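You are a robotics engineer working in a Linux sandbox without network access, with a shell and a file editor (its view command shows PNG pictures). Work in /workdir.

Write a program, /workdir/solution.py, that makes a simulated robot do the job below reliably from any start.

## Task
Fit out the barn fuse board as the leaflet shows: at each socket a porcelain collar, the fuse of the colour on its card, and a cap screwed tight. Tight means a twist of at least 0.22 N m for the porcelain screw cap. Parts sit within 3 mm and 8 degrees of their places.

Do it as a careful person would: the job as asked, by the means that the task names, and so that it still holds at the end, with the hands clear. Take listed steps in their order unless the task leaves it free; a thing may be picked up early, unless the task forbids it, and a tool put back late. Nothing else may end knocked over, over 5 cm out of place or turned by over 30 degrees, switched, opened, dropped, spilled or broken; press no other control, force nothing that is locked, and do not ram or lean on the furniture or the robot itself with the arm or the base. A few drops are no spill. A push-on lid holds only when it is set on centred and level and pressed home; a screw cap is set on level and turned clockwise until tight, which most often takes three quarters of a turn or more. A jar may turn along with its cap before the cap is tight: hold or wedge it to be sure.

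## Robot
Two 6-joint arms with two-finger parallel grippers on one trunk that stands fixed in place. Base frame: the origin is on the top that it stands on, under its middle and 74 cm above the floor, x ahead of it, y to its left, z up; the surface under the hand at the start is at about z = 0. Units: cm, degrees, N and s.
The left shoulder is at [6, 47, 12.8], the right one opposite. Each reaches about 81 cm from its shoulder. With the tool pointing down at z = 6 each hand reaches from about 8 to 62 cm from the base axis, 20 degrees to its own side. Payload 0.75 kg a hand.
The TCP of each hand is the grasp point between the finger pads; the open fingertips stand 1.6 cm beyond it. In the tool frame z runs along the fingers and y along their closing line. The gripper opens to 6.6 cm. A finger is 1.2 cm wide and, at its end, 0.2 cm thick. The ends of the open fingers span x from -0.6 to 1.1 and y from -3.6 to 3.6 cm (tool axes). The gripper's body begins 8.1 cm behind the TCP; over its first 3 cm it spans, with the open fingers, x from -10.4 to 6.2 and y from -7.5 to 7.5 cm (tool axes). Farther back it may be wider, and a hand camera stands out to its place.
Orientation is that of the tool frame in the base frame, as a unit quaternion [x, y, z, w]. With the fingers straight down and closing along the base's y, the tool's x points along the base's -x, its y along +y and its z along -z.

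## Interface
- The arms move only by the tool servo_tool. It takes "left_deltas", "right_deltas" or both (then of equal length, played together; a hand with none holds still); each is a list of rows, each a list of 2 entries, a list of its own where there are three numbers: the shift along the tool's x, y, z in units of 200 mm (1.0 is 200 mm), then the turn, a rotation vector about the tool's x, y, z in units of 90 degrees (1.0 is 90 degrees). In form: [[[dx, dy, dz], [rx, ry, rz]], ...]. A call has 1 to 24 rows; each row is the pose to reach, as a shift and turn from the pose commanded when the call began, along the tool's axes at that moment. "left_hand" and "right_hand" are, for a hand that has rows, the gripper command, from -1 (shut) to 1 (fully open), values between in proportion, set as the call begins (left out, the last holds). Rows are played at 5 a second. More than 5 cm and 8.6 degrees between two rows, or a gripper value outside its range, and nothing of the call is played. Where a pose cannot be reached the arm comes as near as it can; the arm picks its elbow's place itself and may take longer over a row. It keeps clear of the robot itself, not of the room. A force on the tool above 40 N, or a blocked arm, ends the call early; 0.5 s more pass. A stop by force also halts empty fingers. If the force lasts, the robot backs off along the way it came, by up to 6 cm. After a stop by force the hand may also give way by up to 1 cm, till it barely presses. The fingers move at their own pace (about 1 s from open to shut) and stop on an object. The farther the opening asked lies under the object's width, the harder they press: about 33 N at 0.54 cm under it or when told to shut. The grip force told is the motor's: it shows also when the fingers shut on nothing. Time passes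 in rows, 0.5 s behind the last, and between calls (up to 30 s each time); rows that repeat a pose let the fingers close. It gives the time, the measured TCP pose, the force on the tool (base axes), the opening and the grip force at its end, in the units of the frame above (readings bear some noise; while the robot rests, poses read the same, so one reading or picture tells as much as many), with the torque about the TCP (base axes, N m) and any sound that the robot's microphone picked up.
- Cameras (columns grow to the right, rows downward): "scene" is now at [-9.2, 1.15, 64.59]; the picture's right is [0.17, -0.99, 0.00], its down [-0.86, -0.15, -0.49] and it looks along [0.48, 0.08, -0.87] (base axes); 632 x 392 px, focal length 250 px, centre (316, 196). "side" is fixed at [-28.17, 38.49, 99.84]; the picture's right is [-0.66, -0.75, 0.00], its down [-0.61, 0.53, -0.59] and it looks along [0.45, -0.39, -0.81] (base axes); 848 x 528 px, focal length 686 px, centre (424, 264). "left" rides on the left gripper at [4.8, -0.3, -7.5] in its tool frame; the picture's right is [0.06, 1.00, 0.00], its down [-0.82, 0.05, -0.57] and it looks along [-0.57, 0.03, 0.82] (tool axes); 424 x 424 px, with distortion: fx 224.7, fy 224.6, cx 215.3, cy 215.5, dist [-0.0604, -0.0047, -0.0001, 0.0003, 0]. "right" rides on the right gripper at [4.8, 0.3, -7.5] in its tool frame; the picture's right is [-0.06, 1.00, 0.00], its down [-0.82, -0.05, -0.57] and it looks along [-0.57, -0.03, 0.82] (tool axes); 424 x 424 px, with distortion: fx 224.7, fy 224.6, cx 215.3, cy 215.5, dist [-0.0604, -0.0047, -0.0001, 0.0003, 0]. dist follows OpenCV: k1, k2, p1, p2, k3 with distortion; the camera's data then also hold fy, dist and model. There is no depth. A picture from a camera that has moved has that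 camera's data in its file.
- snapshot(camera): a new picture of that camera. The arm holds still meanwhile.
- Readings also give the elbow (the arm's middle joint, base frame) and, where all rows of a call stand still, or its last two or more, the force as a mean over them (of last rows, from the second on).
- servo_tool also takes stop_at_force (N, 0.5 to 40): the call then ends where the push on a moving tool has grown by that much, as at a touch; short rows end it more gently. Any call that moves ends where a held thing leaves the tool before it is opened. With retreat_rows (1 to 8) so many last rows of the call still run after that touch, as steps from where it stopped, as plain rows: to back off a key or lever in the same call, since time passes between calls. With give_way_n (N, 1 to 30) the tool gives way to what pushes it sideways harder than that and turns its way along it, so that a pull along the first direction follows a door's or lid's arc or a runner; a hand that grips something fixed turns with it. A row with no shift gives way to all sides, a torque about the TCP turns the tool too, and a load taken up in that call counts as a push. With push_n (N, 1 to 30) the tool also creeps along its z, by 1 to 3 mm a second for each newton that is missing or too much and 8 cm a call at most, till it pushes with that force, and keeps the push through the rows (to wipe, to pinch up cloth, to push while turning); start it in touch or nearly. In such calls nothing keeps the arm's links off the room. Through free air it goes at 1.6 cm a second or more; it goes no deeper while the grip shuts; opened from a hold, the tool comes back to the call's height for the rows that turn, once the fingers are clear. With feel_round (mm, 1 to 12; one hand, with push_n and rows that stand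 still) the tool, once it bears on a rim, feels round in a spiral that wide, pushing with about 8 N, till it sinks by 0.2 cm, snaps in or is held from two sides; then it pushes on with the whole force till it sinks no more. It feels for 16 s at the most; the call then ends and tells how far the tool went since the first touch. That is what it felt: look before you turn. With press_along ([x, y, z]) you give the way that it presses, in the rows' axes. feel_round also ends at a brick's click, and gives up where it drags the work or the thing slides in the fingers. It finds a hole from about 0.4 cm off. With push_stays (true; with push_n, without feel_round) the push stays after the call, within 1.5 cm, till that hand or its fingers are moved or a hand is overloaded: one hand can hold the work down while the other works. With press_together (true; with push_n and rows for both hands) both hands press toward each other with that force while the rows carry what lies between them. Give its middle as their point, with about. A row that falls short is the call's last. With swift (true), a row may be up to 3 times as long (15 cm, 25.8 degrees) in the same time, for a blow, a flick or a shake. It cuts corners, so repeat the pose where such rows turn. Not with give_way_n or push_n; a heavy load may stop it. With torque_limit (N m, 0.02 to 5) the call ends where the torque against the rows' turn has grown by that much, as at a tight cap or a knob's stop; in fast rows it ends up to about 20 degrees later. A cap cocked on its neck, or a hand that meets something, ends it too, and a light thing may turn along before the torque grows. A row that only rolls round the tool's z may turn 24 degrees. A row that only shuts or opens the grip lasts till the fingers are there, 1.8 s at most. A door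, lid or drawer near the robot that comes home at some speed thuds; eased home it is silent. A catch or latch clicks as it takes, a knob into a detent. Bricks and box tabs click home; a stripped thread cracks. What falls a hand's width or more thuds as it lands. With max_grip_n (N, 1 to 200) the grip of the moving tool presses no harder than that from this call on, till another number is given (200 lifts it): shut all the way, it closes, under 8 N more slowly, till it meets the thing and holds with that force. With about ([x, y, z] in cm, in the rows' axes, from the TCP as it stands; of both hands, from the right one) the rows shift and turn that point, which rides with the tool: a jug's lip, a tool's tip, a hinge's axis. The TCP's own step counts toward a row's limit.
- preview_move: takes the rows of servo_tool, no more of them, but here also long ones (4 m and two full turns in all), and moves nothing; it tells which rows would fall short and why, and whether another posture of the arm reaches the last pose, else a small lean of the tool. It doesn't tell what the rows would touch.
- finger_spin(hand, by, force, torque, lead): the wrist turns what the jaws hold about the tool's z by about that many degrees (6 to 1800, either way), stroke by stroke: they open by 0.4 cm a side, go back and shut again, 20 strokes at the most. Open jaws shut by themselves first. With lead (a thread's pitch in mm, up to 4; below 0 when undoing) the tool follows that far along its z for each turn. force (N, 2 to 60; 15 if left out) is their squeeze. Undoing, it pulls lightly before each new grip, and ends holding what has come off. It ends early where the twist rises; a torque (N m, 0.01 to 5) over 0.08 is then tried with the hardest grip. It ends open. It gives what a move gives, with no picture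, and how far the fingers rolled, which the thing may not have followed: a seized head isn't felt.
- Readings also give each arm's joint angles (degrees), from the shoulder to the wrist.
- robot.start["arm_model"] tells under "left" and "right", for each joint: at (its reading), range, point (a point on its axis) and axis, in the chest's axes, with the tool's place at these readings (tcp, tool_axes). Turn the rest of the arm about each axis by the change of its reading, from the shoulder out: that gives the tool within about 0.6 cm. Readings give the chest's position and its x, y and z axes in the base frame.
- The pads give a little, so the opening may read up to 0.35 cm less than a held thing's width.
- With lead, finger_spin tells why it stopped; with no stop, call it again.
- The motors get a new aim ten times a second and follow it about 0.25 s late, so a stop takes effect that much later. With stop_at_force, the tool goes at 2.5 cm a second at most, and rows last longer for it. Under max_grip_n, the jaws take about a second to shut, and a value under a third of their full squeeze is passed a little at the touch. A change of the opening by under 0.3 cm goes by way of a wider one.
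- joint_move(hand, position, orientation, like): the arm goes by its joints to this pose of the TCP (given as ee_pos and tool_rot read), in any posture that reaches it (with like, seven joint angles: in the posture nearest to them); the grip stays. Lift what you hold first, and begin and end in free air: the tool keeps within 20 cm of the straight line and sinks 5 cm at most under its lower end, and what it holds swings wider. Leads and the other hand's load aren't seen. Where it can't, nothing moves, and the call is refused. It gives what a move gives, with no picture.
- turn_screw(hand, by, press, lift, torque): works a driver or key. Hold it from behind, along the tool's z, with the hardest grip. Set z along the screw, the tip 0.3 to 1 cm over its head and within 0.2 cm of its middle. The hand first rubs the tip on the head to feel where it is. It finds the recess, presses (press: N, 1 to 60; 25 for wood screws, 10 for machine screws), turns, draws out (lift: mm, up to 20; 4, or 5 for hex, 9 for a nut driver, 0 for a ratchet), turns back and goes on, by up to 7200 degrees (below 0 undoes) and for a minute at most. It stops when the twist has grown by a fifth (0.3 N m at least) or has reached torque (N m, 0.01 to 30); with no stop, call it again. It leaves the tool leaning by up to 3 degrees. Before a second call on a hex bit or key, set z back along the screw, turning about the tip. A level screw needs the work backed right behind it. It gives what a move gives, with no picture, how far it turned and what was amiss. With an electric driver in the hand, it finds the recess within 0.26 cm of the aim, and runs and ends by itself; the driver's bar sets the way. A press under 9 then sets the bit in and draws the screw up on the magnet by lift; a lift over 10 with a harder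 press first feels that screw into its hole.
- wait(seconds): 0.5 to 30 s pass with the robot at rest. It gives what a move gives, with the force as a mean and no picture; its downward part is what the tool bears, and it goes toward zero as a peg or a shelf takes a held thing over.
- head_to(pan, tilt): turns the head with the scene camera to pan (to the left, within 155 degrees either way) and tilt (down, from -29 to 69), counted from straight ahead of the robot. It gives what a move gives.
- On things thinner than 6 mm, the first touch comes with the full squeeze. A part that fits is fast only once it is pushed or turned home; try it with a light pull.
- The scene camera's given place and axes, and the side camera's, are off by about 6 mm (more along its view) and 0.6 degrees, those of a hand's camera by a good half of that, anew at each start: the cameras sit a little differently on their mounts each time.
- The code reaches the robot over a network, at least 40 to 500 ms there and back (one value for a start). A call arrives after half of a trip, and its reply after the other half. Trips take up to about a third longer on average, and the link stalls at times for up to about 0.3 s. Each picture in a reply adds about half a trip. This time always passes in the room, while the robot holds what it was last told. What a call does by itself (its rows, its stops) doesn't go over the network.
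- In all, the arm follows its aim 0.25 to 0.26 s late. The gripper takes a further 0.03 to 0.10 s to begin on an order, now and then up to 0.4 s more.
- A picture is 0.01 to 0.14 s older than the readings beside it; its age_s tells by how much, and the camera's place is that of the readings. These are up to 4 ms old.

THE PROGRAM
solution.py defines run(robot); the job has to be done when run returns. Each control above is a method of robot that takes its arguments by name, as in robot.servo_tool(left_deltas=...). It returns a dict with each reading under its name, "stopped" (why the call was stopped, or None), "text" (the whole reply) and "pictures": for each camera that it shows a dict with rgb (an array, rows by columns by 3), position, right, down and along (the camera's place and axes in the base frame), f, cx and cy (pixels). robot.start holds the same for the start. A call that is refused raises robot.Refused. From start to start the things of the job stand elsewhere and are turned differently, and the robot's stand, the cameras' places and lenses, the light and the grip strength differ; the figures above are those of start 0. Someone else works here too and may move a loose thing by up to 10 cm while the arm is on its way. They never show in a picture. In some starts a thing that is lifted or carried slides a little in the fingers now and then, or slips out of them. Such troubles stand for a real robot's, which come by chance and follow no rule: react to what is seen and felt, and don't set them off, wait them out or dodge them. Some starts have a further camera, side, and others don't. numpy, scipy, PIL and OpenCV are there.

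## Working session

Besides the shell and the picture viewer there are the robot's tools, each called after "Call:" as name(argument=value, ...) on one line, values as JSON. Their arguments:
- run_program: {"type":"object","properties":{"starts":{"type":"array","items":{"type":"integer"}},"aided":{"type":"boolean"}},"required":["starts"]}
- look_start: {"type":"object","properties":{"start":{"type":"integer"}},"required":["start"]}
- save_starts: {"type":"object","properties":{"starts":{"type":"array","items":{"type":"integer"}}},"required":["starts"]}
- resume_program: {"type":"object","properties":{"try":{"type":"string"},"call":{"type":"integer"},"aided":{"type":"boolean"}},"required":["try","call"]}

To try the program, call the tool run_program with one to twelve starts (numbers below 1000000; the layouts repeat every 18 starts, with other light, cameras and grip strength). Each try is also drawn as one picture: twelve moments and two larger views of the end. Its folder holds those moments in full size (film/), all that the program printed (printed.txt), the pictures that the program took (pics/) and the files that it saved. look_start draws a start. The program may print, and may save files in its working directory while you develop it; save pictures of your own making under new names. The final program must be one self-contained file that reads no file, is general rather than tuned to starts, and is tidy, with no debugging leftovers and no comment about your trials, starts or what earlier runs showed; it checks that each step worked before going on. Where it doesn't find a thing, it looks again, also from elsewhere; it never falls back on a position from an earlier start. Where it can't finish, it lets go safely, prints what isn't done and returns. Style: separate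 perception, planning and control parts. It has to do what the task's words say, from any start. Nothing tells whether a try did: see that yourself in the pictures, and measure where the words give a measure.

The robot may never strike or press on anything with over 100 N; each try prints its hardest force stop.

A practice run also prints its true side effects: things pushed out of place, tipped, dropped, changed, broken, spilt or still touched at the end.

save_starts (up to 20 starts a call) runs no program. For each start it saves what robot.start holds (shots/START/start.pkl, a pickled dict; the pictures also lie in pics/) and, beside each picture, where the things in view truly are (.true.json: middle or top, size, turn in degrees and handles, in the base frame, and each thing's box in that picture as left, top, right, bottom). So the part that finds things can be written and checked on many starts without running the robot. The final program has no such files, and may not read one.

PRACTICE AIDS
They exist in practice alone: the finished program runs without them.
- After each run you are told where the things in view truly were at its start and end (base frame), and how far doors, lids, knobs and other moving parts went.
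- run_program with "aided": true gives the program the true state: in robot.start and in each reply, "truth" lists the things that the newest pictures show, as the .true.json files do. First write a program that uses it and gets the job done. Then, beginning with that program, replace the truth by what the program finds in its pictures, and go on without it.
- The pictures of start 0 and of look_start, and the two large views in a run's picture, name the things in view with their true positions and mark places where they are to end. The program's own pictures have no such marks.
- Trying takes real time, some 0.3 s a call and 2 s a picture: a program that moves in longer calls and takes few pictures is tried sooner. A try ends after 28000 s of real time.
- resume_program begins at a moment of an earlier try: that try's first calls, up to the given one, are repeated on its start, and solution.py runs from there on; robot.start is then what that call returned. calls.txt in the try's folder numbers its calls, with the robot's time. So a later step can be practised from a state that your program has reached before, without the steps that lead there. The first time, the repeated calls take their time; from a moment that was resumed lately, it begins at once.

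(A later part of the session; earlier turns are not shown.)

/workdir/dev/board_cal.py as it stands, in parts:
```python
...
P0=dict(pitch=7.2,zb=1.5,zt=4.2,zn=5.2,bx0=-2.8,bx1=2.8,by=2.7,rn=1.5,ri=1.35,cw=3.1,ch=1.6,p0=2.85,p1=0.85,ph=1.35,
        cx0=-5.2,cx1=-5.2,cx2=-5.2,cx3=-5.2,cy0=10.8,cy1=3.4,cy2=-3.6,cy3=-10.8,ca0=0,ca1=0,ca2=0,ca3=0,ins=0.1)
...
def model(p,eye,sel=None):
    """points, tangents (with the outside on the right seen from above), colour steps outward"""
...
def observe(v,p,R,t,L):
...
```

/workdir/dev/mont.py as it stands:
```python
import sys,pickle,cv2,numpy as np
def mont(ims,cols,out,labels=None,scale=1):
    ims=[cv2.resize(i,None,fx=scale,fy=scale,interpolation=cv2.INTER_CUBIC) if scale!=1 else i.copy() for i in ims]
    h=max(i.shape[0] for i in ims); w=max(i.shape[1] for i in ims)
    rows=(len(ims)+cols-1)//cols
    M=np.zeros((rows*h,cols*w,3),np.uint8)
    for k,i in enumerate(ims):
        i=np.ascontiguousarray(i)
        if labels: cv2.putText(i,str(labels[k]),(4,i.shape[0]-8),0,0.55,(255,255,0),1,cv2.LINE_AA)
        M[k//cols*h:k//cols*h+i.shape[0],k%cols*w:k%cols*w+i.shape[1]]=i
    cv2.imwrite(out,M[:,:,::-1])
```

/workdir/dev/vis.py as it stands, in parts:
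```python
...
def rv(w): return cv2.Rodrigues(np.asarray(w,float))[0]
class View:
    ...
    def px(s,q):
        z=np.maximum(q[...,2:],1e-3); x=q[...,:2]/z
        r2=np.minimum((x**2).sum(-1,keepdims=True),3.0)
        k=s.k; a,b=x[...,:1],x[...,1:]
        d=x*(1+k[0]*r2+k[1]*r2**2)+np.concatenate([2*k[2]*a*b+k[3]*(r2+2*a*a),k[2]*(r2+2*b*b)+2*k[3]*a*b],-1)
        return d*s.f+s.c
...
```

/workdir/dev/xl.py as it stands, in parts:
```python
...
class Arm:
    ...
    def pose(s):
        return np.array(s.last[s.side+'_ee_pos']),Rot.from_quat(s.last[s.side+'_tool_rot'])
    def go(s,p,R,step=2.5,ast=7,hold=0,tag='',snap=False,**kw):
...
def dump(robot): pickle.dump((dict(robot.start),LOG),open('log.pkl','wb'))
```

View /workdir/v/a.png

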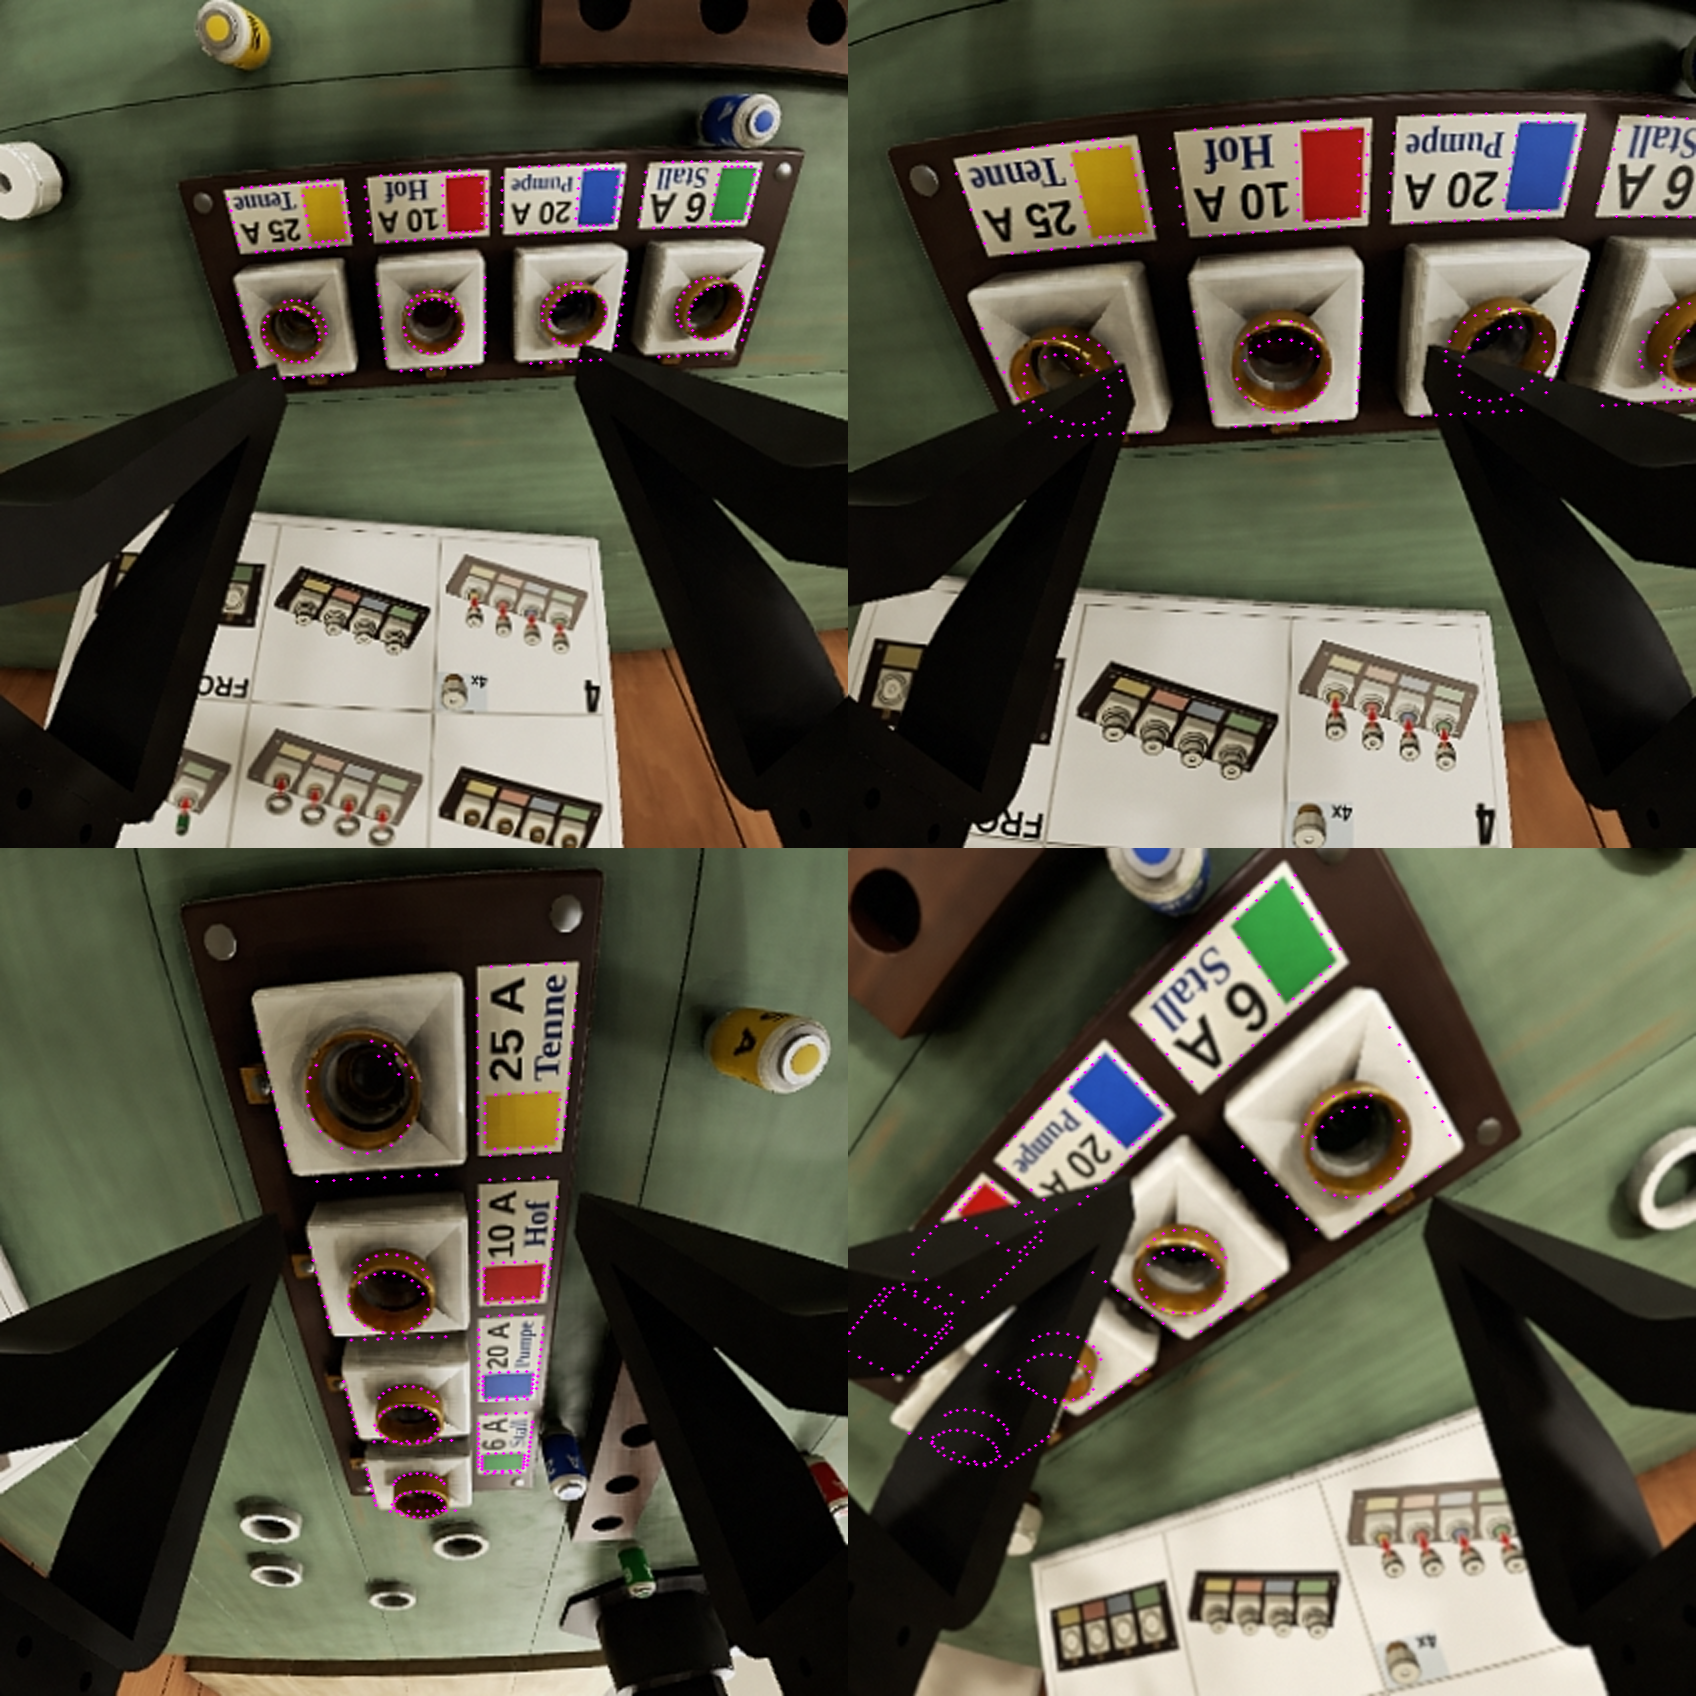

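```bash
cd /workdir; cat > dev/board_ba.py <<'EOF'
import sys; sys.path.insert(0,'/workdir/dev')
from board_cal import *
from scipy.sparse import lil_matrix
D=pickle.load(open('dev/D.pkl','rb'))
p=dict(P0); p.update(ox=0,oy=0,zt=4.0,zn=5.0)
keys=[k for k in p if k!='ins']
a=np.linspace(0,2*np.pi,32)
for d in D:
    v=d['v']; th=[x for x in d['e']['pic']['truth'] if 'box' in x and 'collar' in x['name'] or 'box' in x and 'cap' in x['name']]
    B=[]
    for x in th:
        r=x['size'][0]/2
        P=np.vstack([np.stack([x['centre'][0]+r*np.cos(a),x['centre'][1]+r*np.sin(a),0*a+z],1) for z in ([0,1.1] if r>2 else [1,3.5])])-d['o']
        q=(P-d['t'])@d['R']
        if q[:,2].min()<3: continue
        u=v.px(q)+.5; b=np.r_[u.min(0),u.max(0)]
        if b.min()>0 and b.max()<424 and abs(b-x['box']).max()<25: B.append((P,np.array(x['box'])))
    d['B']=B
for it,L in enumerate((6,4,3,2,2)):
    for d in D:
        d['obs']=observe(d['v'],p,d['R'],d['t'],L)
    def one(d,PP,p,x):
        idx,m,n,K=d['obs'];R=rv(x[:3])@d['R'];t=d['t']+x[3:]
        r=[((d['v'].px((PP[idx]-t)@R)-m)*n).sum(1)]
        for P,b in d['B']:
            u=d['v'].px((P-[p['ox'],p['oy'],0]-t)@R)+.5; e=np.r_[u.min(0),u.max(0)]-b
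            r.append(0.5*np.r_[e[0]+e[2],e[1]+e[3]])
        return np.concatenate(r)
    for gn in range(4):
        mods=[(model(p,np.zeros(3))[0],p)]
        for k in keys:
            q=dict(p);q[k]+=1e-4;mods.append((model(q,np.zeros(3))[0],q))
        H=np.eye(len(keys))*1e-2;g=np.zeros(len(keys));S=[];al=[]
        for d in D:
            z=np.zeros(6);r=one(d,*mods[0],z)
            Jp=np.stack([(one(d,*m,z)-r)/1e-4 for m in mods[1:]],1)
            Jc=np.stack([(one(d,*mods[0],np.eye(6)[k]*1e-5)-r)/1e-5 for k in range(6)],1)
            w=1/(1+(r/(L/4))**2);A=np.linalg.inv((Jc.T*w)@Jc);Bm=(Jc.T*w)@Jp;c=(Jc.T*w)@r
            H+=(Jp.T*w)@Jp-Bm.T@A@Bm;g+=(Jp.T*w)@r-Bm.T@A@c;S.append((A,Bm,c));al.append(r)
        dp=-np.linalg.solve(H,g)
        for k,x in zip(keys,dp):p[k]+=x
        for d,(A,Bm,c) in zip(D,S):
            x=-A@(c+Bm@dp);d['R']=rv(x[:3])@d['R'];d['t']=d['t']+x[3:]
    print(np.median(abs(np.concatenate(al))),{k:round(float(p[k]),3) for k in keys})
print({k:round(float(x),3) for k,x in zip(keys,np.sqrt(np.diag(np.linalg.inv(H)))*0.3)})
for d in D:
    R,t=d['R'],d['t'];v=d['v'];o=d['o']+[p['ox'],p['oy'],0];tcp=np.array(d['e']['r'][d['e']['side']+'_ee_pos'])
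    print(d['st'],d['k'],np.median(abs(one(d,model(p,t)[0],p,np.zeros(6)))).round(2),t+o+R@v.R.T@(tcp-v.t)-tcp,Rot.from_matrix(R@v.R.T).as_rotvec(degrees=True),d['e']['r'][d['e']['side']+'_joint angles'])
pickle.dump((p,D),open('dev/D2.pkl','wb'))
EOF
python3 dev/board_ba.py
```

```text
0.20662112805636587 {'pitch': 7.076, 'zb': 1.655, 'zt': 3.881, 'zn': 4.999, 'bx0': -2.875, 'bx1': 2.77, 'by': 2.622, 'rn': 1.501, 'ri': 1.374, 'cw': 2.982, 'ch': 1.546, 'p0': 2.727, 'p1': 0.838, 'ph': 1.283, 'cx0': -4.99, 'cx1': -4.99, 'cx2': -4.989, 'cx3': -4.987, 'cy0': 10.416, 'cy1': 3.339, 'cy2': -3.355, 'cy3': -10.428, 'ca0': -0.02, 'ca1': 0.007, 'ca2': 0.017, 'ca3': 0.029, 'ox': 0.0, 'oy': 0.0}
0.19430173393691474 {'pitch': 6.833, 'zb': 1.732, 'zt': 3.881, 'zn': 4.972, 'bx0': -2.766, 'bx1': 2.686, 'by': 2.528, 'rn': 1.469, 'ri': 1.343, 'cw': 2.878, 'ch': 1.491, 'p0': 2.631, 'p1': 0.809, 'ph': 1.238, 'cx0': -4.79, 'cx1': -4.793, 'cx2': -4.794, 'cx3': -4.792, 'cy0': 10.051, 'cy1': 3.226, 'cy2': -3.233, 'cy3': -10.061, 'ca0': -0.03, 'ca1': -0.029, 'ca2': 0.01, 'ca3': 0.041, 'ox': 0.0, 'oy': 0.0}
0.18490481571127557 {'pitch': 6.622, 'zb': 1.797, 'zt': 3.882, 'zn': 4.947, 'bx0': -2.678, 'bx1': 2.604, 'by': 2.449, 'rn': 1.424, 'ri': 1.307, 'cw': 2.79, 'ch': 1.446, 'p0': 2.551, 'p1': 0.785, 'ph': 1.2, 'cx0': -4.642, 'cx1': -4.645, 'cx2': -4.646, 'cx3': -4.644, 'cy0': 9.745, 'cy1': 3.129, 'cy2': -3.132, 'cy3': -9.75, 'ca0': -0.027, 'ca1': -0.033, 'ca2': 0.008, 'ca3': 0.041, 'ox': 0.0, 'oy': 0.0}
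0.17585224285949858 {'pitch': 6.492, 'zb': 1.844, 'zt': 3.881, 'zn': 4.943, 'bx0': -2.627, 'bx1': 2.552, 'by': 2.402, 'rn': 1.395, 'ri': 1.288, 'cw': 2.735, 'ch': 1.417, 'p0': 2.501, 'p1': 0.77, 'ph': 1.176, 'cx0': -4.556, 'cx1': -4.558, 'cx2': -4.559, 'cx3': -4.557, 'cy0': 9.556, 'cy1': 3.069, 'cy2': -3.068, 'cy3': -9.557, 'ca0': -0.029, 'ca1': -0.028, 'ca2': 0.003, 'ca3': 0.037, 'ox': 0.0, 'oy': 0.0}
0.1732172071754158 {'pitch': 6.377, 'zb': 1.889, 'zt': 3.888, 'zn': 4.937, 'bx0': -2.58, 'bx1': 2.507, 'by': 2.36, 'rn': 1.369, 'ri': 1.267, 'cw': 2.687, 'ch': 1.392, 'p0': 2.457, 'p1': 0.756, 'ph': 1.155, 'cx0': -4.475, 'cx1': -4.477, 'cx2': -4.478, 'cx3': -4.477, 'cy0': 9.387, 'cy1': 3.015, 'cy2': -3.014, 'cy3': -9.387, 'ca0': -0.032, 'ca1': -0.028, 'ca2': 0.001, 'ca3': 0.039, 'ox': 0.0, 'oy': 0.0}
{'pitch': 1.009, 'zb': 1.752, 'zt': 1.733, 'zn': 1.745, 'bx0': 0.408, 'bx1': 0.397, 'by': 0.374, 'rn': 0.217, 'ri': 0.201, 'cw': 0.425, 'ch': 0.22, 'p0': 0.389, 'p1': 0.12, 'ph': 0.183, 'cx0': 0.708, 'cx1': 0.709, 'cx2': 0.709, 'cx3': 0.709, 'cy0': 1.486, 'cy1': 0.477, 'cy2': 0.477, 'cy3': 1.486, 'ca0': 0.026, 'ca1': 0.021, 'ca2': 0.02, 'ca3': 0.02, 'ox': 3.0, 'oy': 3.0}
8 1 0.15 [ 0.47   0.749 -3.759] [0.875 0.284 0.084] [64.4, 23.4, 0.0, 62.4, 0.4, 93.9, 64.3]
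8 2 0.15 [ 0.515  0.933 -2.773] [ 0.766  0.439 -0.106] [63.6, 22.0, 0.0, 77.9, 0.4, 81.1, 63.7]
8 3 0.2 [ 0.253  1.35  -2.379] [ 0.716  0.468 -0.126] [59.5, 20.0, 0.0, 86.7, 0.4, 74.2, 59.6]
8 4 0.23 [ 0.241  0.712 -2.499] [ 0.784  0.524 -0.1  ] [62.3, 27.0, 0.0, 74.0, 0.4, 78.8, 62.2]
8 5 0.14 [ 0.107  1.683 -2.547] [ 0.792  0.412 -0.08 ] [59.6, 19.2, 0.0, 85.9, 0.2, 75.5, 14.6]
8 6 0.18 [-0.297  1.809 -2.553] [ 0.717 -0.046 -0.097] [59.4, 19.1, 0.0, 86.1, 0.1, 75.6, -30.6]
8 7 0.22 [ 0.226  2.22  -2.176] [ 0.533 -0.054 -0.378] [56.8, 4.7, 0.0, 109.8, 18.5, 46.7, -44.0]
8 8 0.15 [ 0.848  1.804 -2.309] [0.695 0.027 0.064] [70.1, 4.2, 0.0, 109.6, -21.6, 48.2, 52.2]
8 9 0.2 [ 0.994  0.935 -2.203] [0.6   0.027 0.242] [76.8, 16.0, 0.0, 96.7, -33.0, 63.5, 91.1]
8 10 0.15 [ 0.36   1.022 -3.272] [ 0.867  0.341 -0.213] [59.0, 24.0, 0.0, 70.5, 12.5, 92.7, 58.9]
8 11 0.18 [-0.309  1.141 -3.097] [1.081 0.023 0.039] [56.1, 21.1, 0.0, 75.4, 0.5, 84.3, 85.7]
8 16 0.18 [ 1.195 -1.498 -3.6  ] [ 1.24  -3.691  3.998] [62.3, 16.3, 0.0, 74.0, 0.0, 90.5, 62.1]
8 17 0.17 [ 1.053 -1.204 -2.861] [ 1.138 -3.692  3.455] [63.3, 21.0, 0.0, 77.3, 0.0, 81.6, 63.3]
8 18 0.14 [ 0.77  -1.549 -2.281] [ 1.434 -3.868  2.907] [59.6, 20.3, 0.0, 86.1, 0.0, 74.9, 59.7]
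8 19 0.17 [ 0.685 -2.112 -2.45 ] [ 1.552 -3.135  2.949] [59.5, 19.6, 0.0, 86.2, -0.1, 75.7, 14.7]
8 20 0.28 [ 0.136 -2.346 -2.519] [ 1.688 -3.62   3.025] [59.5, 19.6, 0.0, 85.9, -0.3, 76.0, -30.1]
8 21 0.26 [ 0.512 -2.463 -1.887] [-0.088 -1.291  1.562] [66.0, 5.6, 0.0, 110.3, -5.7, 35.5, 9.8]
8 22 0.21 [ 0.42  -1.702 -1.92 ] [-0.354 -1.565  1.738] [69.2, 13.9, 0.0, 98.1, -7.9, 39.1, 13.9]
0 1 0.2 [ 0.07   0.626 -3.222] [ 1.558  1.029 -0.488] [72.0, 32.0, 0.0, 49.8, -0.5, 99.1, 72.0]
0 2 0.17 [ 0.13   0.941 -2.25 ] [ 1.381  1.367 -0.827] [71.5, 28.6, 0.0, 68.7, -0.5, 84.9, 71.7]
0 3 0.13 [-0.121  1.424 -1.881] [ 1.373  1.448 -0.979] [68.1, 24.7, 0.0, 80.6, -0.8, 76.4, 68.4]
0 4 0.16 [-0.163  0.759 -1.978] [ 1.442  1.341 -0.827] [69.9, 32.7, 0.0, 65.5, -0.8, 82.3, 69.8]
0 5 0.15 [-0.266  1.739 -2.04 ] [ 1.706  1.3   -0.896] [68.1, 24.5, 0.0, 78.8, -0.9, 78.4, 23.5]
0 6 0.22 [-0.659  1.946 -2.04 ] [ 1.718  1.104 -0.945] [68.0, 24.2, 0.0, 79.5, -0.9, 78.1, -21.9]
0 7 0.28 [-0.079  2.266 -1.575] [ 1.521  1.148 -1.324] [67.4, 8.9, 0.0, 105.1, 11.6, 45.1, -29.8]
0 8 0.22 [ 0.415  1.777 -1.893] [ 1.524  1.339 -0.796] [79.6, 11.1, 0.0, 101.4, -24.4, 53.9, 61.1]
0 9 0.17 [ 0.509  0.883 -1.789] [ 1.367  1.303 -0.609] [84.2, 24.2, 0.0, 85.2, -32.2, 71.0, 94.3]
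0 10 0.2 [ 0.08   0.979 -2.718] [ 1.437  1.385 -0.851] [67.0, 29.8, 0.0, 61.9, 12.7, 94.5, 67.5]
0 11 0.13 [-0.665  1.015 -2.601] [ 1.836  0.963 -0.718] [64.8, 26.0, 0.0, 68.8, -0.5, 86.9, 94.3]
0 16 0.16 [ 1.024 -1.069 -3.832] [ 0.857 -0.108  1.019] [65.6, 2.6, 0.0, 92.5, -0.5, 85.4, 65.5]
0 17 0.18 [ 0.873 -0.833 -3.006] [ 0.876 -0.401  0.856] [66.8, 8.0, 0.0, 96.3, -0.5, 75.8, 66.7]
0 18 0.21 [ 0.588 -1.232 -2.562] [ 0.933 -0.286  0.713] [62.3, 7.7, 0.0, 104.2, -0.5, 69.4, 62.5]
0 19 0.15 [ 0.264 -1.735 -2.653] [ 0.809 -0.536  0.72 ] [62.1, 7.1, 0.0, 103.7, -0.5, 70.7, 17.5]
0 20 0.16 [-0.396 -1.829 -2.685] [ 0.526 -0.997  0.79 ] [62.1, 7.0, 0.0, 103.6, -0.5, 70.8, -27.6]
0 21 0.22 [ 0.581 -1.981 -2.134] [ 0.209 -0.492  0.745] [70.7, -5.6, 0.0, 123.8, -10.2, 34.0, 17.6]
0 22 0.17 [ 0.564 -1.198 -2.126] [ 0.12  -0.649  0.758] [74.0, 3.5, 0.0, 112.5, -12.5, 36.1, 22.2]
2 1 0.17 [ 0.47   0.091 -3.621] [-1.447  1.226  1.794] [62.3, 50.0, 0.0, 16.7, -0.7, 114.1, 61.8]
2 2 0.18 [ 0.415  0.412 -2.604] [-1.557  1.44   1.561] [61.2, 38.4, 0.0, 52.0, -0.8, 91.5, 61.2]
2 3 0.22 [ 0.123  0.858 -2.256] [-1.419  1.988  1.553] [57.3, 34.6, 0.0, 63.9, -0.8, 83.3, 57.6]
2 4 0.16 [ 0.194  0.176 -2.372] [-1.552  1.635  1.583] [60.2, 44.6, 0.0, 44.3, -0.8, 91.9, 60.1]
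2 5 0.15 [ 0.005  1.101 -2.419] [-1.061  1.232  1.612] [57.5, 34.4, 0.0, 62.3, -0.8, 84.9, 12.8]
2 6 0.22 [-0.283  1.248 -2.387] [-0.917  0.869  1.557] [57.5, 34.2, 0.0, 62.8, -0.8, 84.5, -32.0]
2 7 0.21 [ 0.147  1.82  -2.216] [-0.792  0.454  1.555] [55.0, 17.5, 0.0, 92.9, 16.8, 51.7, -43.8]
2 8 0.1 [ 1.06   1.262 -2.404] [-2.161  0.26   0.659] [66.0, 16.2, 0.0, 93.6, -19.1, 51.8, 45.2]
2 9 0.24 [ 1.259  0.36  -2.091] [-2.416  0.408  0.211] [72.5, 28.0, 0.0, 78.9, -31.8, 67.3, 83.1]
2 10 0.16 [ 0.348  0.444 -3.048] [-1.007  1.697  1.977] [57.4, 44.2, 0.0, 36.7, 11.8, 107.6, 60.3]
2 11 0.15 [-0.376  0.651 -2.942] [-1.351  1.73   1.621] [54.8, 39.2, 0.0, 46.8, -0.8, 95.8, 84.7]
2 16 0.14 [ 0.227 -0.923 -3.214] [-3.888  4.304  0.169] [53.2, 12.9, 0.0, 78.8, -0.3, 88.7, 53.1]
2 17 0.17 [ 0.283 -0.624 -2.417] [-3.566  4.399  0.934] [55.0, 17.5, 0.0, 83.0, -0.7, 79.5, 55.0]
2 18 0.17 [ 0.053 -1.089 -1.937] [-3.659  4.139  1.55 ] [50.6, 17.4, 0.0, 90.0, -0.8, 73.2, 51.0]
2 19 0.13 [-0.078 -1.604 -2.001] [-3.734  4.052  1.506] [50.5, 17.2, 0.0, 89.6, -0.7, 74.5, 5.8]
2 20 0.19 [-0.584 -1.882 -2.022] [-3.91   3.506  1.544] [50.4, 17.1, 0.0, 89.3, -0.7, 74.8, -39.3]
2 21 0.16 [ 0.873 -1.282 -1.475] [-2.995  2.663  2.649] [54.6, 2.5, 0.0, 114.3, 3.9, 34.6, -8.5]
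2 22 0.12 [ 0.894 -0.409 -1.524] [-2.805  2.959  2.406] [59.7, 9.9, 0.0, 103.9, -0.7, 36.4, -0.1]
11 1 0.17 [ 0.921  0.895 -3.592] [-1.81  -3.049  2.321] [54.7, 38.8, 0.0, 36.5, 0.2, 104.8, 54.3]
11 2 0.15 [ 0.921  1.085 -2.583] [-2.075 -2.763  3.341] [53.3, 34.1, 0.0, 58.4, 0.2, 88.7, 53.3]
11 3 0.18 [ 0.666  1.484 -2.185] [-2.261 -2.409  3.813] [49.4, 31.9, 0.0, 67.8, 0.2, 81.5, 49.5]
11 4 0.18 [ 0.672  0.816 -2.331] [-2.063 -2.714  3.264] [53.0, 40.2, 0.0, 51.2, 0.2, 88.6, 52.7]
11 5 0.13 [ 0.426  1.908 -2.402] [-1.89  -2.229  3.794] [49.6, 31.3, 0.0, 66.6, 0.1, 83.0, 4.6]
11 6 0.23 [-0.109  2.043 -2.42 ] [-2.081 -2.449  3.702] [49.6, 31.3, 0.0, 66.7, 0.1, 83.0, -40.3]
11 7 0.23 [ 0.012  2.394 -2.378] [-2.277 -2.99   4.207] [45.3, 15.5, 0.0, 94.4, 21.2, 54.8, -55.2]
11 8 0.11 [ 1.005  2.319 -1.912] [-2.351 -3.501  4.428] [56.4, 12.0, 0.0, 99.0, -14.4, 47.2, 34.1]
11 9 0.15 [ 1.279  1.576 -1.434] [-2.601 -3.318  4.242] [64.5, 22.0, 0.0, 87.3, -31.2, 60.4, 77.7]
11 10 0.11 [ 0.87   1.12  -3.426] [-1.573 -2.282  2.656] [49.8, 39.5, 0.0, 44.1, 11.5, 105.6, 52.1]
11 11 0.14 [ 0.143  1.102 -2.928] [-2.189 -2.814  3.132] [47.0, 36.3, 0.0, 50.5, 0.7, 94.4, 76.5]
11 16 0.14 [ 1.005 -1.043 -3.48 ] [-1.711  1.238  1.911] [51.9, 29.5, 0.0, 53.3, -0.1, 97.9, 51.8]
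11 17 0.12 [ 1.03  -0.804 -2.707] [-1.642  1.444  2.198] [53.4, 32.1, 0.0, 59.3, -0.1, 88.3, 53.3]
11 18 0.12 [ 0.732 -1.249 -2.125] [-1.664  1.465  2.448] [49.5, 31.9, 0.0, 68.1, -0.1, 81.4, 49.7]
11 19 0.12 [ 0.475 -1.951 -2.255] [-1.753  2.193  2.458] [49.5, 31.8, 0.0, 66.9, -0.2, 83.0, 4.6]
11 20 0.19 [-0.334 -2.222 -2.24 ] [-1.575  1.948  2.461] [49.5, 31.6, 0.0, 66.7, -0.1, 83.0, -40.4]
11 21 0.21 [ 0.98  -1.962 -1.561] [-1.926  2.233  2.512] [52.7, 14.6, 0.0, 98.3, 5.8, 38.8, -11.0]
11 22 0.16 [ 0.951 -1.064 -1.701] [-2.052  2.1    2.263] [57.4, 22.4, 0.0, 84.9, 1.9, 43.0, -3.9]
```

```bash
cd /workdir; cat > dev/fk.py <<'EOF'
import sys; sys.path.insert(0,'/workdir/dev')
from vis import *
def rx(a): c,s=np.cos(a),np.sin(a); return np.array([[1,0,0],[0,c,-s],[0,s,c]])
def ry(a): c,s=np.cos(a),np.sin(a); return np.array([[c,0,s],[0,1,0],[-s,0,c]])
def rz(a): c,s=np.cos(a),np.sin(a); return np.array([[c,-s,0],[s,c,0],[0,0,1]])
if __name__=='__main__':
    for i in (0,1,5):
      s=pickle.load(open(f'shots/{i}/start.pkl','rb'))
      for side in ('left','right'):
        m=s['arm_model'][side];q=np.radians(m['at']);P=np.array(m['point']);A=np.array(m['axis']);tcp=np.array(m['tcp']);T=np.array(m['tool_axes']).T
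        for j in range(7):
            if j==2: continue
            R=rv(-q[j]*A[j]/np.linalg.norm(A[j]));o=P[j].copy()
            P[j+1:]=(P[j+1:]-o)@R.T+o;A[j+1:]=A[j+1:]@R.T;tcp=R@(tcp-o)+o;T=R@T
        print(side,P.round(2).tolist(),A.round(3).tolist(),tcp,T.round(3).tolist())
    s,L=pickle.load(open('runs/004_start8/log.pkl','rb'))
    print(L[3]['pic']['truth'][:2],L[3]['r']['truth'][:1])
EOF
python3 dev/fk.py
```

```text
left [[6.0, 47.0, -4.8], [6.0, 47.0, 0.0], [6.0, 47.0, 0.0], [11.96, 46.99, 30.0], [11.96, 47.0, 50.0], [11.96, 47.0, 60.0], [11.95, 47.0, 70.48]] [[0.0, 0.0, -1.0], [0.0, 1.0, 0.0], [0.0, 0.0, 0.0], [0.0, 1.0, 0.0], [-0.0, 0.0, -1.0], [-0.0, 1.0, 0.0], [0.0, 0.0, -1.0]] [11.944 46.999 79.986] [[1.0, 0.001, -0.001], [-0.001, 1.0, -0.0], [0.001, -0.0, 1.0]]
right [[6.0, -47.0, -4.8], [6.0, -47.0, 0.0], [6.0, -47.0, 0.0], [11.96, -47.0, 30.0], [11.95, -47.0, 50.0], [11.95, -47.0, 59.99], [11.95, -47.0, 70.46]] [[0.0, 0.0, 1.0], [0.0, 1.0, 0.0], [0.0, 0.0, 0.0], [0.0, 1.0, 0.0], [-0.0, -0.0, 1.0], [0.0, 1.0, -0.0], [-0.0, 0.0, 1.0]] [ 11.937 -47.     79.964] [[1.0, -0.001, -0.001], [0.001, 1.0, 0.0], [0.001, -0.0, 1.0]]
left [[6.0, 47.0, -4.8], [6.0, 47.0, 0.0], [6.0, 47.0, 0.0], [11.96, 47.0, 30.0], [11.96, 47.0, 50.0], [11.96, 47.0, 60.0], [11.95, 47.0, 70.47]] [[0.0, 0.0, -1.0], [0.0, 1.0, 0.0], [0.0, 0.0, 0.0], [0.0, 1.0, 0.0], [0.0, -0.0, -1.0], [0.0, 1.0, 0.0], [0.0, 0.0, -1.0]] [11.95  47.004 79.97 ] [[1.0, 0.001, -0.001], [-0.001, 1.0, -0.0], [0.001, -0.0, 1.0]]
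right [[6.0, -47.0, -4.8], [6.0, -47.0, 0.0], [6.0, -47.0, 0.0], [11.95, -47.0, 30.0], [11.95, -47.0, 50.0], [11.95, -47.0, 60.0], [11.94, -47.0, 70.48]] [[0.0, 0.0, 1.0], [-0.0, 1.0, 0.0], [0.0, 0.0, 0.0], [-0.0, 1.0, 0.0], [-0.0, -0.0, 1.0], [0.0, 1.0, 0.0], [-0.0, -0.0, 1.0]] [ 11.929 -46.999  79.971] [[1.0, -0.001, -0.001], [0.001, 1.0, -0.0], [0.001, 0.0, 1.0]]
left [[6.0, 47.0, -4.8], [6.0, 47.0, 0.0], [6.0, 47.0, 0.0], [11.95, 47.0, 30.0], [11.95, 47.0, 50.01], [11.95, 47.0, 60.01], [11.95, 47.0, 70.48]] [[0.0, 0.0, -1.0], [-0.0, 1.0, 0.0], [0.0, 0.0, 0.0], [-0.0, 1.0, 0.0], [0.0, 0.0, -1.0], [-0.0, 1.0, 0.0], [0.0, 0.0, -1.0]] [11.94  46.998 79.978] [[1.0, 0.001, -0.001], [-0.001, 1.0, -0.0], [0.001, 0.0, 1.0]]
right [[6.0, -47.0, -4.8], [6.0, -47.0, 0.0], [6.0, -47.0, 0.0], [11.96, -47.0, 30.0], [11.95, -47.0, 50.0], [11.96, -47.0, 60.01], [11.96, -47.0, 70.48]] [[0.0, 0.0, 1.0], [-0.0, 1.0, 0.0], [0.0, 0.0, 0.0], [-0.0, 1.0, 0.0], [0.0, 0.0, 1.0], [-0.0, 1.0, 0.0], [-0.0, -0.0, 1.0]] [ 11.954 -46.998  79.978] [[1.0, -0.001, -0.001], [0.001, 1.0, -0.0], [0.001, 0.0, 1.0]]
[{'name': 'porcelain collar', 'centre': [27.7, 26.7, 0.6], 'size': [4.7, 4.7, 1.1], 'yaw': -108.0, 'tilt': 0, 'foot_top_z': [0.0, 1.1]}, {'name': 'green fuse cartridge', 'centre': [13.0, 28.5, 2.5], 'size': [2.2, 2.2, 5.0], 'yaw': 12.0, 'tilt': 0, 'foot_top_z': [0.0, 5.0]}] [{'name': 'porcelain collar', 'centre': [27.7, 26.7, 0.6], 'size': [4.7, 4.7, 1.1], 'yaw': -108.0, 'tilt': 0, 'foot_top_z': [0.0, 1.1]}]
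```

```bash
cd /workdir; cat >> dev/fk.py <<'EOF'
SG={'left':np.array([-1,1,1,-1,1,-1.]),'right':np.ones(6)}
SH={'left':np.array([6,47,12.8]),'right':np.array([6,-47,12.8])}
def joints(r,side): return np.radians(np.delete(r[side+'_joint angles'],2))*SG[side]
def fk(side,q,full=False):
    R0=rz(q[0]);R1=R0@ry(q[1]);R2=R0@ry(q[1]+q[2]);e=SH[side]+R1@[5.955,0,30];w=e+R2@[0,0,30.]
    R3=R2@rz(q[3]);R4=R3@ry(q[4]);R=R4@rz(q[5]);p=w+R@[0,0,19.98]
    if full: return p,R,np.array([SH[side],SH[side],e,w,w,w]),np.array([[0,0,1],R0[:,1],R0[:,1],R2[:,2],R3[:,1],R4[:,2]])
    return p,R
def jac(side,q):
    p,R,O,A=fk(side,q,True); return np.vstack([np.cross(A,p-O).T,A.T])
def logr(R): return cv2.Rodrigues(R)[0].ravel()
def ik(side,p,R,q):
    q=q.copy()
    for _ in range(20):
        a,b=fk(side,q);e=np.r_[p-a,logr(R@b.T)];q+=np.linalg.solve(jac(side,q),e)
        if abs(e).max()<1e-7:break
    return q
def grav(side,q):
    p,R,O,A=fk(side,q,True)
    M=[(0.8,O[1]*0.35+O[2]*0.65,2),(0.7,O[2]*0.4+O[3]*0.6,4),(0.9,O[3]+R[:,2]*9,6)]
    return np.array([sum(A[j]@np.cross(c-O[j],[0,0,-m*9.81])/100 for m,c,n in M if j<n) for j in range(6)])
EOF
cat > dev/e2.py <<'EOF'
import sys; sys.path.insert(0,'/workdir/dev')
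from fk import *
p,D=pickle.load(open('dev/D2.pkl','rb'))
for d in D[:18:3]:
    side=d['e']['side'];r=d['e']['r'];q=joints(r,side);a,R=fk(side,q);v=d['v'];tcp=np.array(r[side+'_ee_pos']);Rm=Rot.from_quat(r[side+'_tool_rot']).as_matrix()
    print(a-tcp,np.degrees(logr(R@Rm.T)),Rm.T@(v.t-tcp),(Rm.T@v.R).round(3).tolist())
M={}
for side in ('left','right'):
    A=[(Rot.from_quat(d['e']['r'][side+'_tool_rot']).as_matrix(),np.array(d['e']['r'][side+'_ee_pos']),d['v']) for d in D if d['e']['side']==side]
    M[side]=(Rot.from_matrix([R.T@v.R for R,t,v in A]).mean().as_matrix(),np.mean([R.T@(v.t-t) for R,t,v in A],0))
    print(side,M[side][0].round(4).tolist(),M[side][1])
G=sorted({(d['st'],d['e']['side']) for d in D})
for d in D:
    side=d['e']['side'];v=d['v'];R=v.R@M[side][0].T;t=v.t-R@M[side][1]
    d['q']=ik(side,t,R,joints(d['e']['r'],side));d['g']=grav(side,d['q']);d['G']=G.index((d['st'],side))
    d['qc']=ik(side,d['e']['cp'],d['e']['cR'],d['q'])
def res(x,show=False):
    s,o,k=x[0],x[1:4],x[4:10];X=x[10:].reshape(len(G),-1);out=[]
    for d in D:
        side=d['e']['side'];y=X[d['G']]
        a,R=fk(side,d['q']+np.radians(y[:6]+k*d['g']))
        R0=rv(np.radians(y[12:15]));a=SH[side]+R0@(a-SH[side])+y[15:18];R=R0@R
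        t=a+R@(M[side][1]+y[9:12]);Rc=R@rv(np.radians(y[6:9]))@M[side][0]
        tm=(d['t']-[0,0,p['zb']])*s+o+d['o']
        c=np.array([0,0,12.])
        e=np.r_[(t+Rc@c)-(tm+d['R']@c),np.degrees(logr(Rc@d['R'].T))]
        out+=list(e/[.05,.05,.05,.2,.2,.2])
        if show: print(d['st'],d['k'],e,np.degrees(d['qc']-d['q']).round(1))
    out+=list((X/([3]*6+[0.4]*3+[0.3]*3+[0.01]*3+[0.01]*3)).ravel())+list(k/3)
    return np.array(out)
r=least_squares(res,np.r_[1.16,0,0,1.5,np.zeros(6+18*len(G))],loss='soft_l1')
np.set_printoptions(precision=2)
res(r.x,True);print(r.x[0]*p['pitch'],r.x[:10]);print(r.x[10:].reshape(len(G),-1)[:,:12])
EOF
python3 dev/e2.py
```

```text
[ 0.017 -0.01   0.016] [-0.015  0.001  0.014] [ 4.83   0.32  -7.508] [[-0.06, -0.817, -0.574], [0.998, -0.049, -0.035], [0.001, -0.575, 0.818]]
[-0.022 -0.044 -0.027] [0.016 0.025 0.023] [ 4.89   0.285 -7.499] [[-0.059, -0.817, -0.574], [0.998, -0.048, -0.034], [-0.0, -0.575, 0.818]]
[-0.031 -0.009 -0.04 ] [-0.087  0.012  0.033] [ 4.828  0.411 -7.49 ] [[-0.062, -0.816, -0.575], [0.998, -0.05, -0.036], [0.001, -0.576, 0.817]]
[-0.023 -0.002 -0.06 ] [-0.035  0.164  0.023] [ 4.906  0.3   -7.491] [[-0.06, -0.82, -0.57], [0.998, -0.049, -0.035], [0.0, -0.571, 0.821]]
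[-0.027  0.017 -0.017] [ 0.025  0.07  -0.   ] [ 4.845 -0.165 -7.489] [[0.061, -0.817, -0.573], [0.998, 0.051, 0.033], [0.002, -0.574, 0.819]]
[-0.021 -0.011 -0.026] [ 0.064 -0.061 -0.002] [ 4.934 -0.367 -7.5  ] [[0.056, -0.816, -0.575], [0.998, 0.047, 0.032], [0.001, -0.576, 0.818]]
left [[0.0606, -0.8161, -0.5747], [0.9982, 0.0495, 0.035], [-0.0001, -0.5758, 0.8176]] [ 4.798 -0.317 -7.484]
right [[-0.0593, -0.8163, -0.5746], [0.9982, -0.0482, -0.0345], [0.0004, -0.5756, 0.8177]] [ 4.793  0.277 -7.494]
8 1 [ 0.03 -0.01  0.03 -0.06  0.04 -0.03] [ 0.   0.7 -0.8 -0.5  0.4  0.1]
8 2 [-0.02 -0.   -0.02  0.04 -0.12  0.03] [-0.3 -1.2  0.2 -0.5 -0.1 -0.4]
8 3 [-0.03 -0.   -0.02  0.1  -0.22 -0.  ] [-0.2 -1.   0.2 -0.4 -0.2 -0.3]
8 4 [-0.01  0.01  0.01  0.03 -0.23  0.02] [-0.   0.4 -0.3 -0.4  0.2  0.1]
8 5 [-0.02  0.02  0.01 -0.11 -0.17 -0.03] [-0.3 -0.7 -0.2 -0.2  0.2 -0.3]
8 6 [ 0.03  0.06  0.01 -0.13  0.19 -0.01] [-0.2 -0.7 -0.2 -0.1  0.  -0.2]
8 7 [ 0.   -0.02 -0.02  0.17  0.01 -0.08] [-0.3 -0.6  0.   0.2 -0.2 -0.3]
8 8 [-0.   -0.   -0.04  0.02  0.23  0.12] [-0.1  0.6 -0.6  0.2  0.4 -0.2]
8 9 [ 0.04  0.01  0.02 -0.06  0.3   0.06] [ 0.   0.8 -0.8  0.1  0.4 -0.4]
8 10 [-0.03  0.    0.02 -0.    0.06  0.04] [-0.1  0.8 -0.9  0.1  0.7 -0.2]
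8 11 [ 0.03 -0.02  0.02 -0.18  0.14 -0.08] [-0.  -0.8 -0.1 -0.3  0.   0.1]
8 16 [-0.04  0.05  0.02  0.14 -0.03  0.  ] [-0.   0.2 -0.7  0.1 -0.2 -0.2]
8 17 [ 0.    0.   -0.03  0.11  0.07 -0.01] [-0.2  0.1  0.5  0.1 -0.4 -0.2]
8 18 [ 0.11 -0.04 -0.09  0.07  0.33 -0.01] [ 0.2 -1.1  0.5  0.1 -0.7  0.2]
8 19 [-0.01 -0.    0.    0.08 -0.43 -0.02] [ 0.  -1.  -0.7 -0.   0.   0.2]
8 20 [ 0.02  0.04  0.01 -0.01 -0.   -0.07] [ 0.  -0.9 -0.3 -0.2 -0.2  0.2]
8 21 [ 0.01 -0.01  0.06 -0.41  0.2  -0.09] [ 0.1 -0.7  0.3 -0.5 -0.7  0.4]
8 22 [-0.03  0.   -0.   -0.32  0.37 -0.06] [-0.1  0.4 -0.6 -0.4 -0.3  0.1]
0 1 [ 0.03  0.09  0.04 -0.09  0.22  0.09] [ 0.1 -0.5 -0.1  0.6 -0.1  0.1]
0 2 [-0.02 -0.01 -0.01  0.09 -0.14  0.01] [-0.1 -2.1  0.7  0.6 -0.6 -0.4]
0 3 [-0.01 -0.05  0.    0.16 -0.35 -0.05] [-0.2 -1.5 -0.2  0.8  0.1 -0.5]
0 4 [ 0.01  0.02  0.03  0.07 -0.15 -0.01] [ 0.1  0.1 -1.   0.8  0.4  0.1]
0 5 [ 0.01  0.06  0.   -0.27 -0.14 -0.07] [-0.1 -1.9  0.5  0.9 -0.3 -0.6]
0 6 [ 0.    0.13  0.01 -0.39  0.01 -0.03] [-0.  -1.6 -0.1  0.9 -0.  -0.3]
0 7 [-0.   -0.01 -0.08 -0.03  0.05 -0.07] [-0.1 -1.4  0.2  1.8 -0.3 -0.7]
0 8 [ 0.07 -0.13 -0.07 -0.03  0.1   0.14] [ 0.  -0.2 -0.7  1.1  0.1 -0.1]
0 9 [ 0.1  -0.08 -0.02 -0.02  0.    0.14] [ 0.3 -0.1 -0.9  0.6  0.4  0.3]
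0 10 [-0.08  0.04  0.03 -0.03 -0.08 -0.01] [-0.1 -0.4  0.1  1.1 -0.1 -0.3]
0 11 [-0.02  0.08  0.05 -0.2   0.04 -0.03] [-0.2 -2.1  0.8  0.6 -0.3  0.1]
0 16 [-0.14 -0.01  0.04 -0.02 -0.3  -0.07] [ 0.1 -0.  -0.1 -0.5 -0.3 -0.1]
0 17 [ 0.01 -0.   -0.04 -0.06  0.01 -0.02] [-0.   0.   0.5 -0.5 -0.6 -0. ]
0 18 [ 0.04  0.    0.01 -0.07 -0.07  0.03] [ 0.2 -1.1  0.5 -0.6 -0.7  0.4]
0 19 [-0.03 -0.02 -0.01  0.1  -0.2   0.02] [ 0.  -1.2  0.1 -0.5 -0.4  0.4]
0 20 [-0.02 -0.02 -0.    0.14 -0.03 -0.05] [ 0.  -1.2  0.3 -0.6 -0.4  0.4]
0 21 [ 0.02  0.02  0.02 -0.04  0.05 -0.01] [-0.3 -1.4  0.9 -0.3 -0.8 -0.3]
0 22 [ 0.05  0.03 -0.02  0.03  0.19  0.  ] [-0.1 -0.4  0.5 -0.4 -0.8 -0.1]
2 1 [ 0.01  0.   -0.02 -0.06  0.13  0.01] [-0.2 -7.4 14.2  0.8 -7.4  0.3]
2 2 [ 0.03 -0.01 -0.03  0.11  0.02  0.01] [-0.1 -1.8  0.2  0.8 -0.1 -0.1]
2 3 [-0.01  0.01  0.01  0.08 -0.47 -0.05] [ 0.2 -1.7  0.4  0.8 -0.4 -0.1]
2 4 [-0.01 -0.02 -0.03  0.12 -0.2   0.01] [ 0.   0.  -0.8  0.8  0.1  0.2]
2 5 [-0.    0.02  0.02 -0.26  0.01 -0.08] [-0.  -1.8  0.6  0.8 -0.4 -0.3]
2 6 [ 0.    0.01 -0.01 -0.2   0.2  -0.03] [-0.  -1.5  0.   0.8  0.  -0.5]
2 7 [-0.   -0.01  0.    0.13 -0.16 -0.02] [-0.2 -1.3 -0.1  1.3  0.  -0.4]
2 8 [-0.02  0.01  0.01 -0.08 -0.03 -0.08] [ 0.1  0.  -0.7  0.9  0.  -0.4]
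2 9 [-0.01  0.03 -0.01 -0.2   0.09 -0.12] [ 0.1  0.  -1.1  0.9  0.4 -0.3]
2 10 [-0.03 -0.02  0.    0.22 -0.14  0.16] [-0.2 -0.  -0.5  1.3  0.   0.1]
2 11 [ 0.01 -0.07  0.04  0.15 -0.01 -0.01] [-0.1 -1.8  0.2  0.9 -0.   0.2]
2 16 [-0.04 -0.03 -0.01  0.06 -0.13 -0.07] [ 0.3 -0.  -0.1 -0.7 -0.1  0.4]
2 17 [ 0.01 -0.01  0.01 -0.08 -0.19  0.01] [ 0.4 -0.2  0.6 -0.8 -0.4  0.6]
2 18 [ 0.01  0.02 -0.01 -0.18 -0.31  0.05] [ 0.6 -0.8  0.6 -0.8 -0.3  1. ]
2 19 [-0.05 -0.04  0.03  0.03 -0.3   0.02] [ 0.4 -1.2 -0.  -0.8 -0.   0.8]
2 20 [-0.06 -0.03  0.06  0.25  0.04 -0.07] [ 0.3 -1.1  0.3 -0.8 -0.3  0.7]
2 21 [ 0.09  0.04 -0.04  0.11  0.04  0.07] [ 0.3 -1.2  0.8 -1.4 -0.7  0.8]
2 22 [ 0.17  0.01 -0.02  0.19  0.12  0.03] [ 0.1  0.  -0.2 -1.3 -0.1  0.7]
11 1 [ 0.   -0.04 -0.02 -0.05  0.3   0.04] [-0.1  1.2 -1.9 -0.2  0.7  0.3]
11 2 [ 0.   -0.02 -0.04  0.11  0.02  0.07] [ 0.1 -1.5  0.5 -0.1 -0.2  0.1]
11 3 [ 0.02  0.   -0.03  0.16 -0.16  0.02] [ 0.  -1.2  0.2 -0.2 -0.2 -0. ]
11 4 [-0.03  0.01 -0.05  0.06 -0.06  0.06] [-0.1 -0.   0.3 -0.1 -0.4  0.2]
11 5 [-0.02  0.02  0.01 -0.2  -0.28 -0.07] [-0.1 -1.   0.1 -0.1 -0.1 -0.1]
11 6 [-0.01  0.   -0.   -0.08  0.02  0.01] [-0.1 -0.9  0.  -0.1 -0.1 -0.2]
11 7 [ 0.01 -0.09  0.05  0.3  -0.    0.  ] [-0.2 -0.4 -0.   0.2 -0.7  0.1]
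11 8 [ 0.01  0.03  0.05  0.02  0.19 -0.05] [ 0.3  0.7 -0.8 -0.4  0.2  0.4]
11 9 [-0.03  0.05  0.03  0.16  0.05 -0.02] [ 0.   0.7 -0.6  0.   0.1 -0.1]
11 10 [-0.06 -0.06  0.01 -0.02 -0.21  0.16] [-0.   0.8 -0.9  0.2  0.3  0.1]
11 11 [ 0.08 -0.03 -0.01 -0.09  0.25 -0.09] [-0.1 -1.2  0.5 -0.6 -0.3  0.4]
11 16 [-0.04 -0.02  0.01  0.03  0.12 -0.02] [-0.  -0.1 -0.2 -0.1 -0.   0. ]
11 17 [ 0.   -0.01 -0.01 -0.01 -0.03 -0.01] [ 0.1  0.6 -0.5 -0.1  0.2  0.1]
11 18 [ 0.03  0.02 -0.02 -0.04 -0.18  0.04] [ 0.  -1.  -0.3 -0.1  0.   0.3]
11 19 [-0.07 -0.01  0.03  0.08 -0.52 -0.01] [ 0.  -1.3 -0.3 -0.1 -0.   0.2]
11 20 [-0.02 -0.01  0.01  0.17 -0.01 -0.05] [ 0.1 -1.2 -0.  -0.1  0.1  0.2]
11 21 [ 0.04  0.04 -0.   -0.13 -0.05 -0.03] [-0.1 -1.   0.  -0.1 -0.4 -0.1]
11 22 [ 0.05 -0.01 -0.    0.07  0.24  0.01] [ 0.1 -0.1  0.2 -0.2 -0.4  0.1]
7.381726643579729 [ 1.16  0.46 -0.14  2.38  0.    0.02  0.   -0.84 -0.66  0.  ]
[[-0.24 -0.18 -0.31  0.73  0.51 -1.25 -0.44  0.23  0.02 -0.22 -0.36  0.12]
 [ 0.01 -1.08  0.86  1.54 -0.88  0.61 -0.11  0.1   0.02  0.06 -0.06 -0.39]
 [ 1.96 -1.37  0.61 -5.46  0.04  1.94 -0.03  0.27  0.03 -0.13  0.01 -0.18]
 [-0.59  0.11 -0.58  0.56  1.91 -2.15  0.34  0.1  -0.04  0.27  0.08 -0.2 ]
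 [-1.65  1.12 -1.55  4.    0.05 -5.63  0.06  0.09 -0.03 -0.08 -0.11 -0.4 ]
 [-0.14 -0.53  0.45  0.47 -0.65 -0.16 -0.07  0.16 -0.01  0.17  0.03 -0.14]
 [ 0.68 -0.12 -0.49 -1.96  0.46 -1.44  0.48 -0.15 -0.01 -0.44 -0.08 -0.23]
 [ 1.16  0.35 -0.51 -3.44  0.04 -2.04 -0.1  -0.06 -0.05 -0.05  0.12 -0.5 ]]
```

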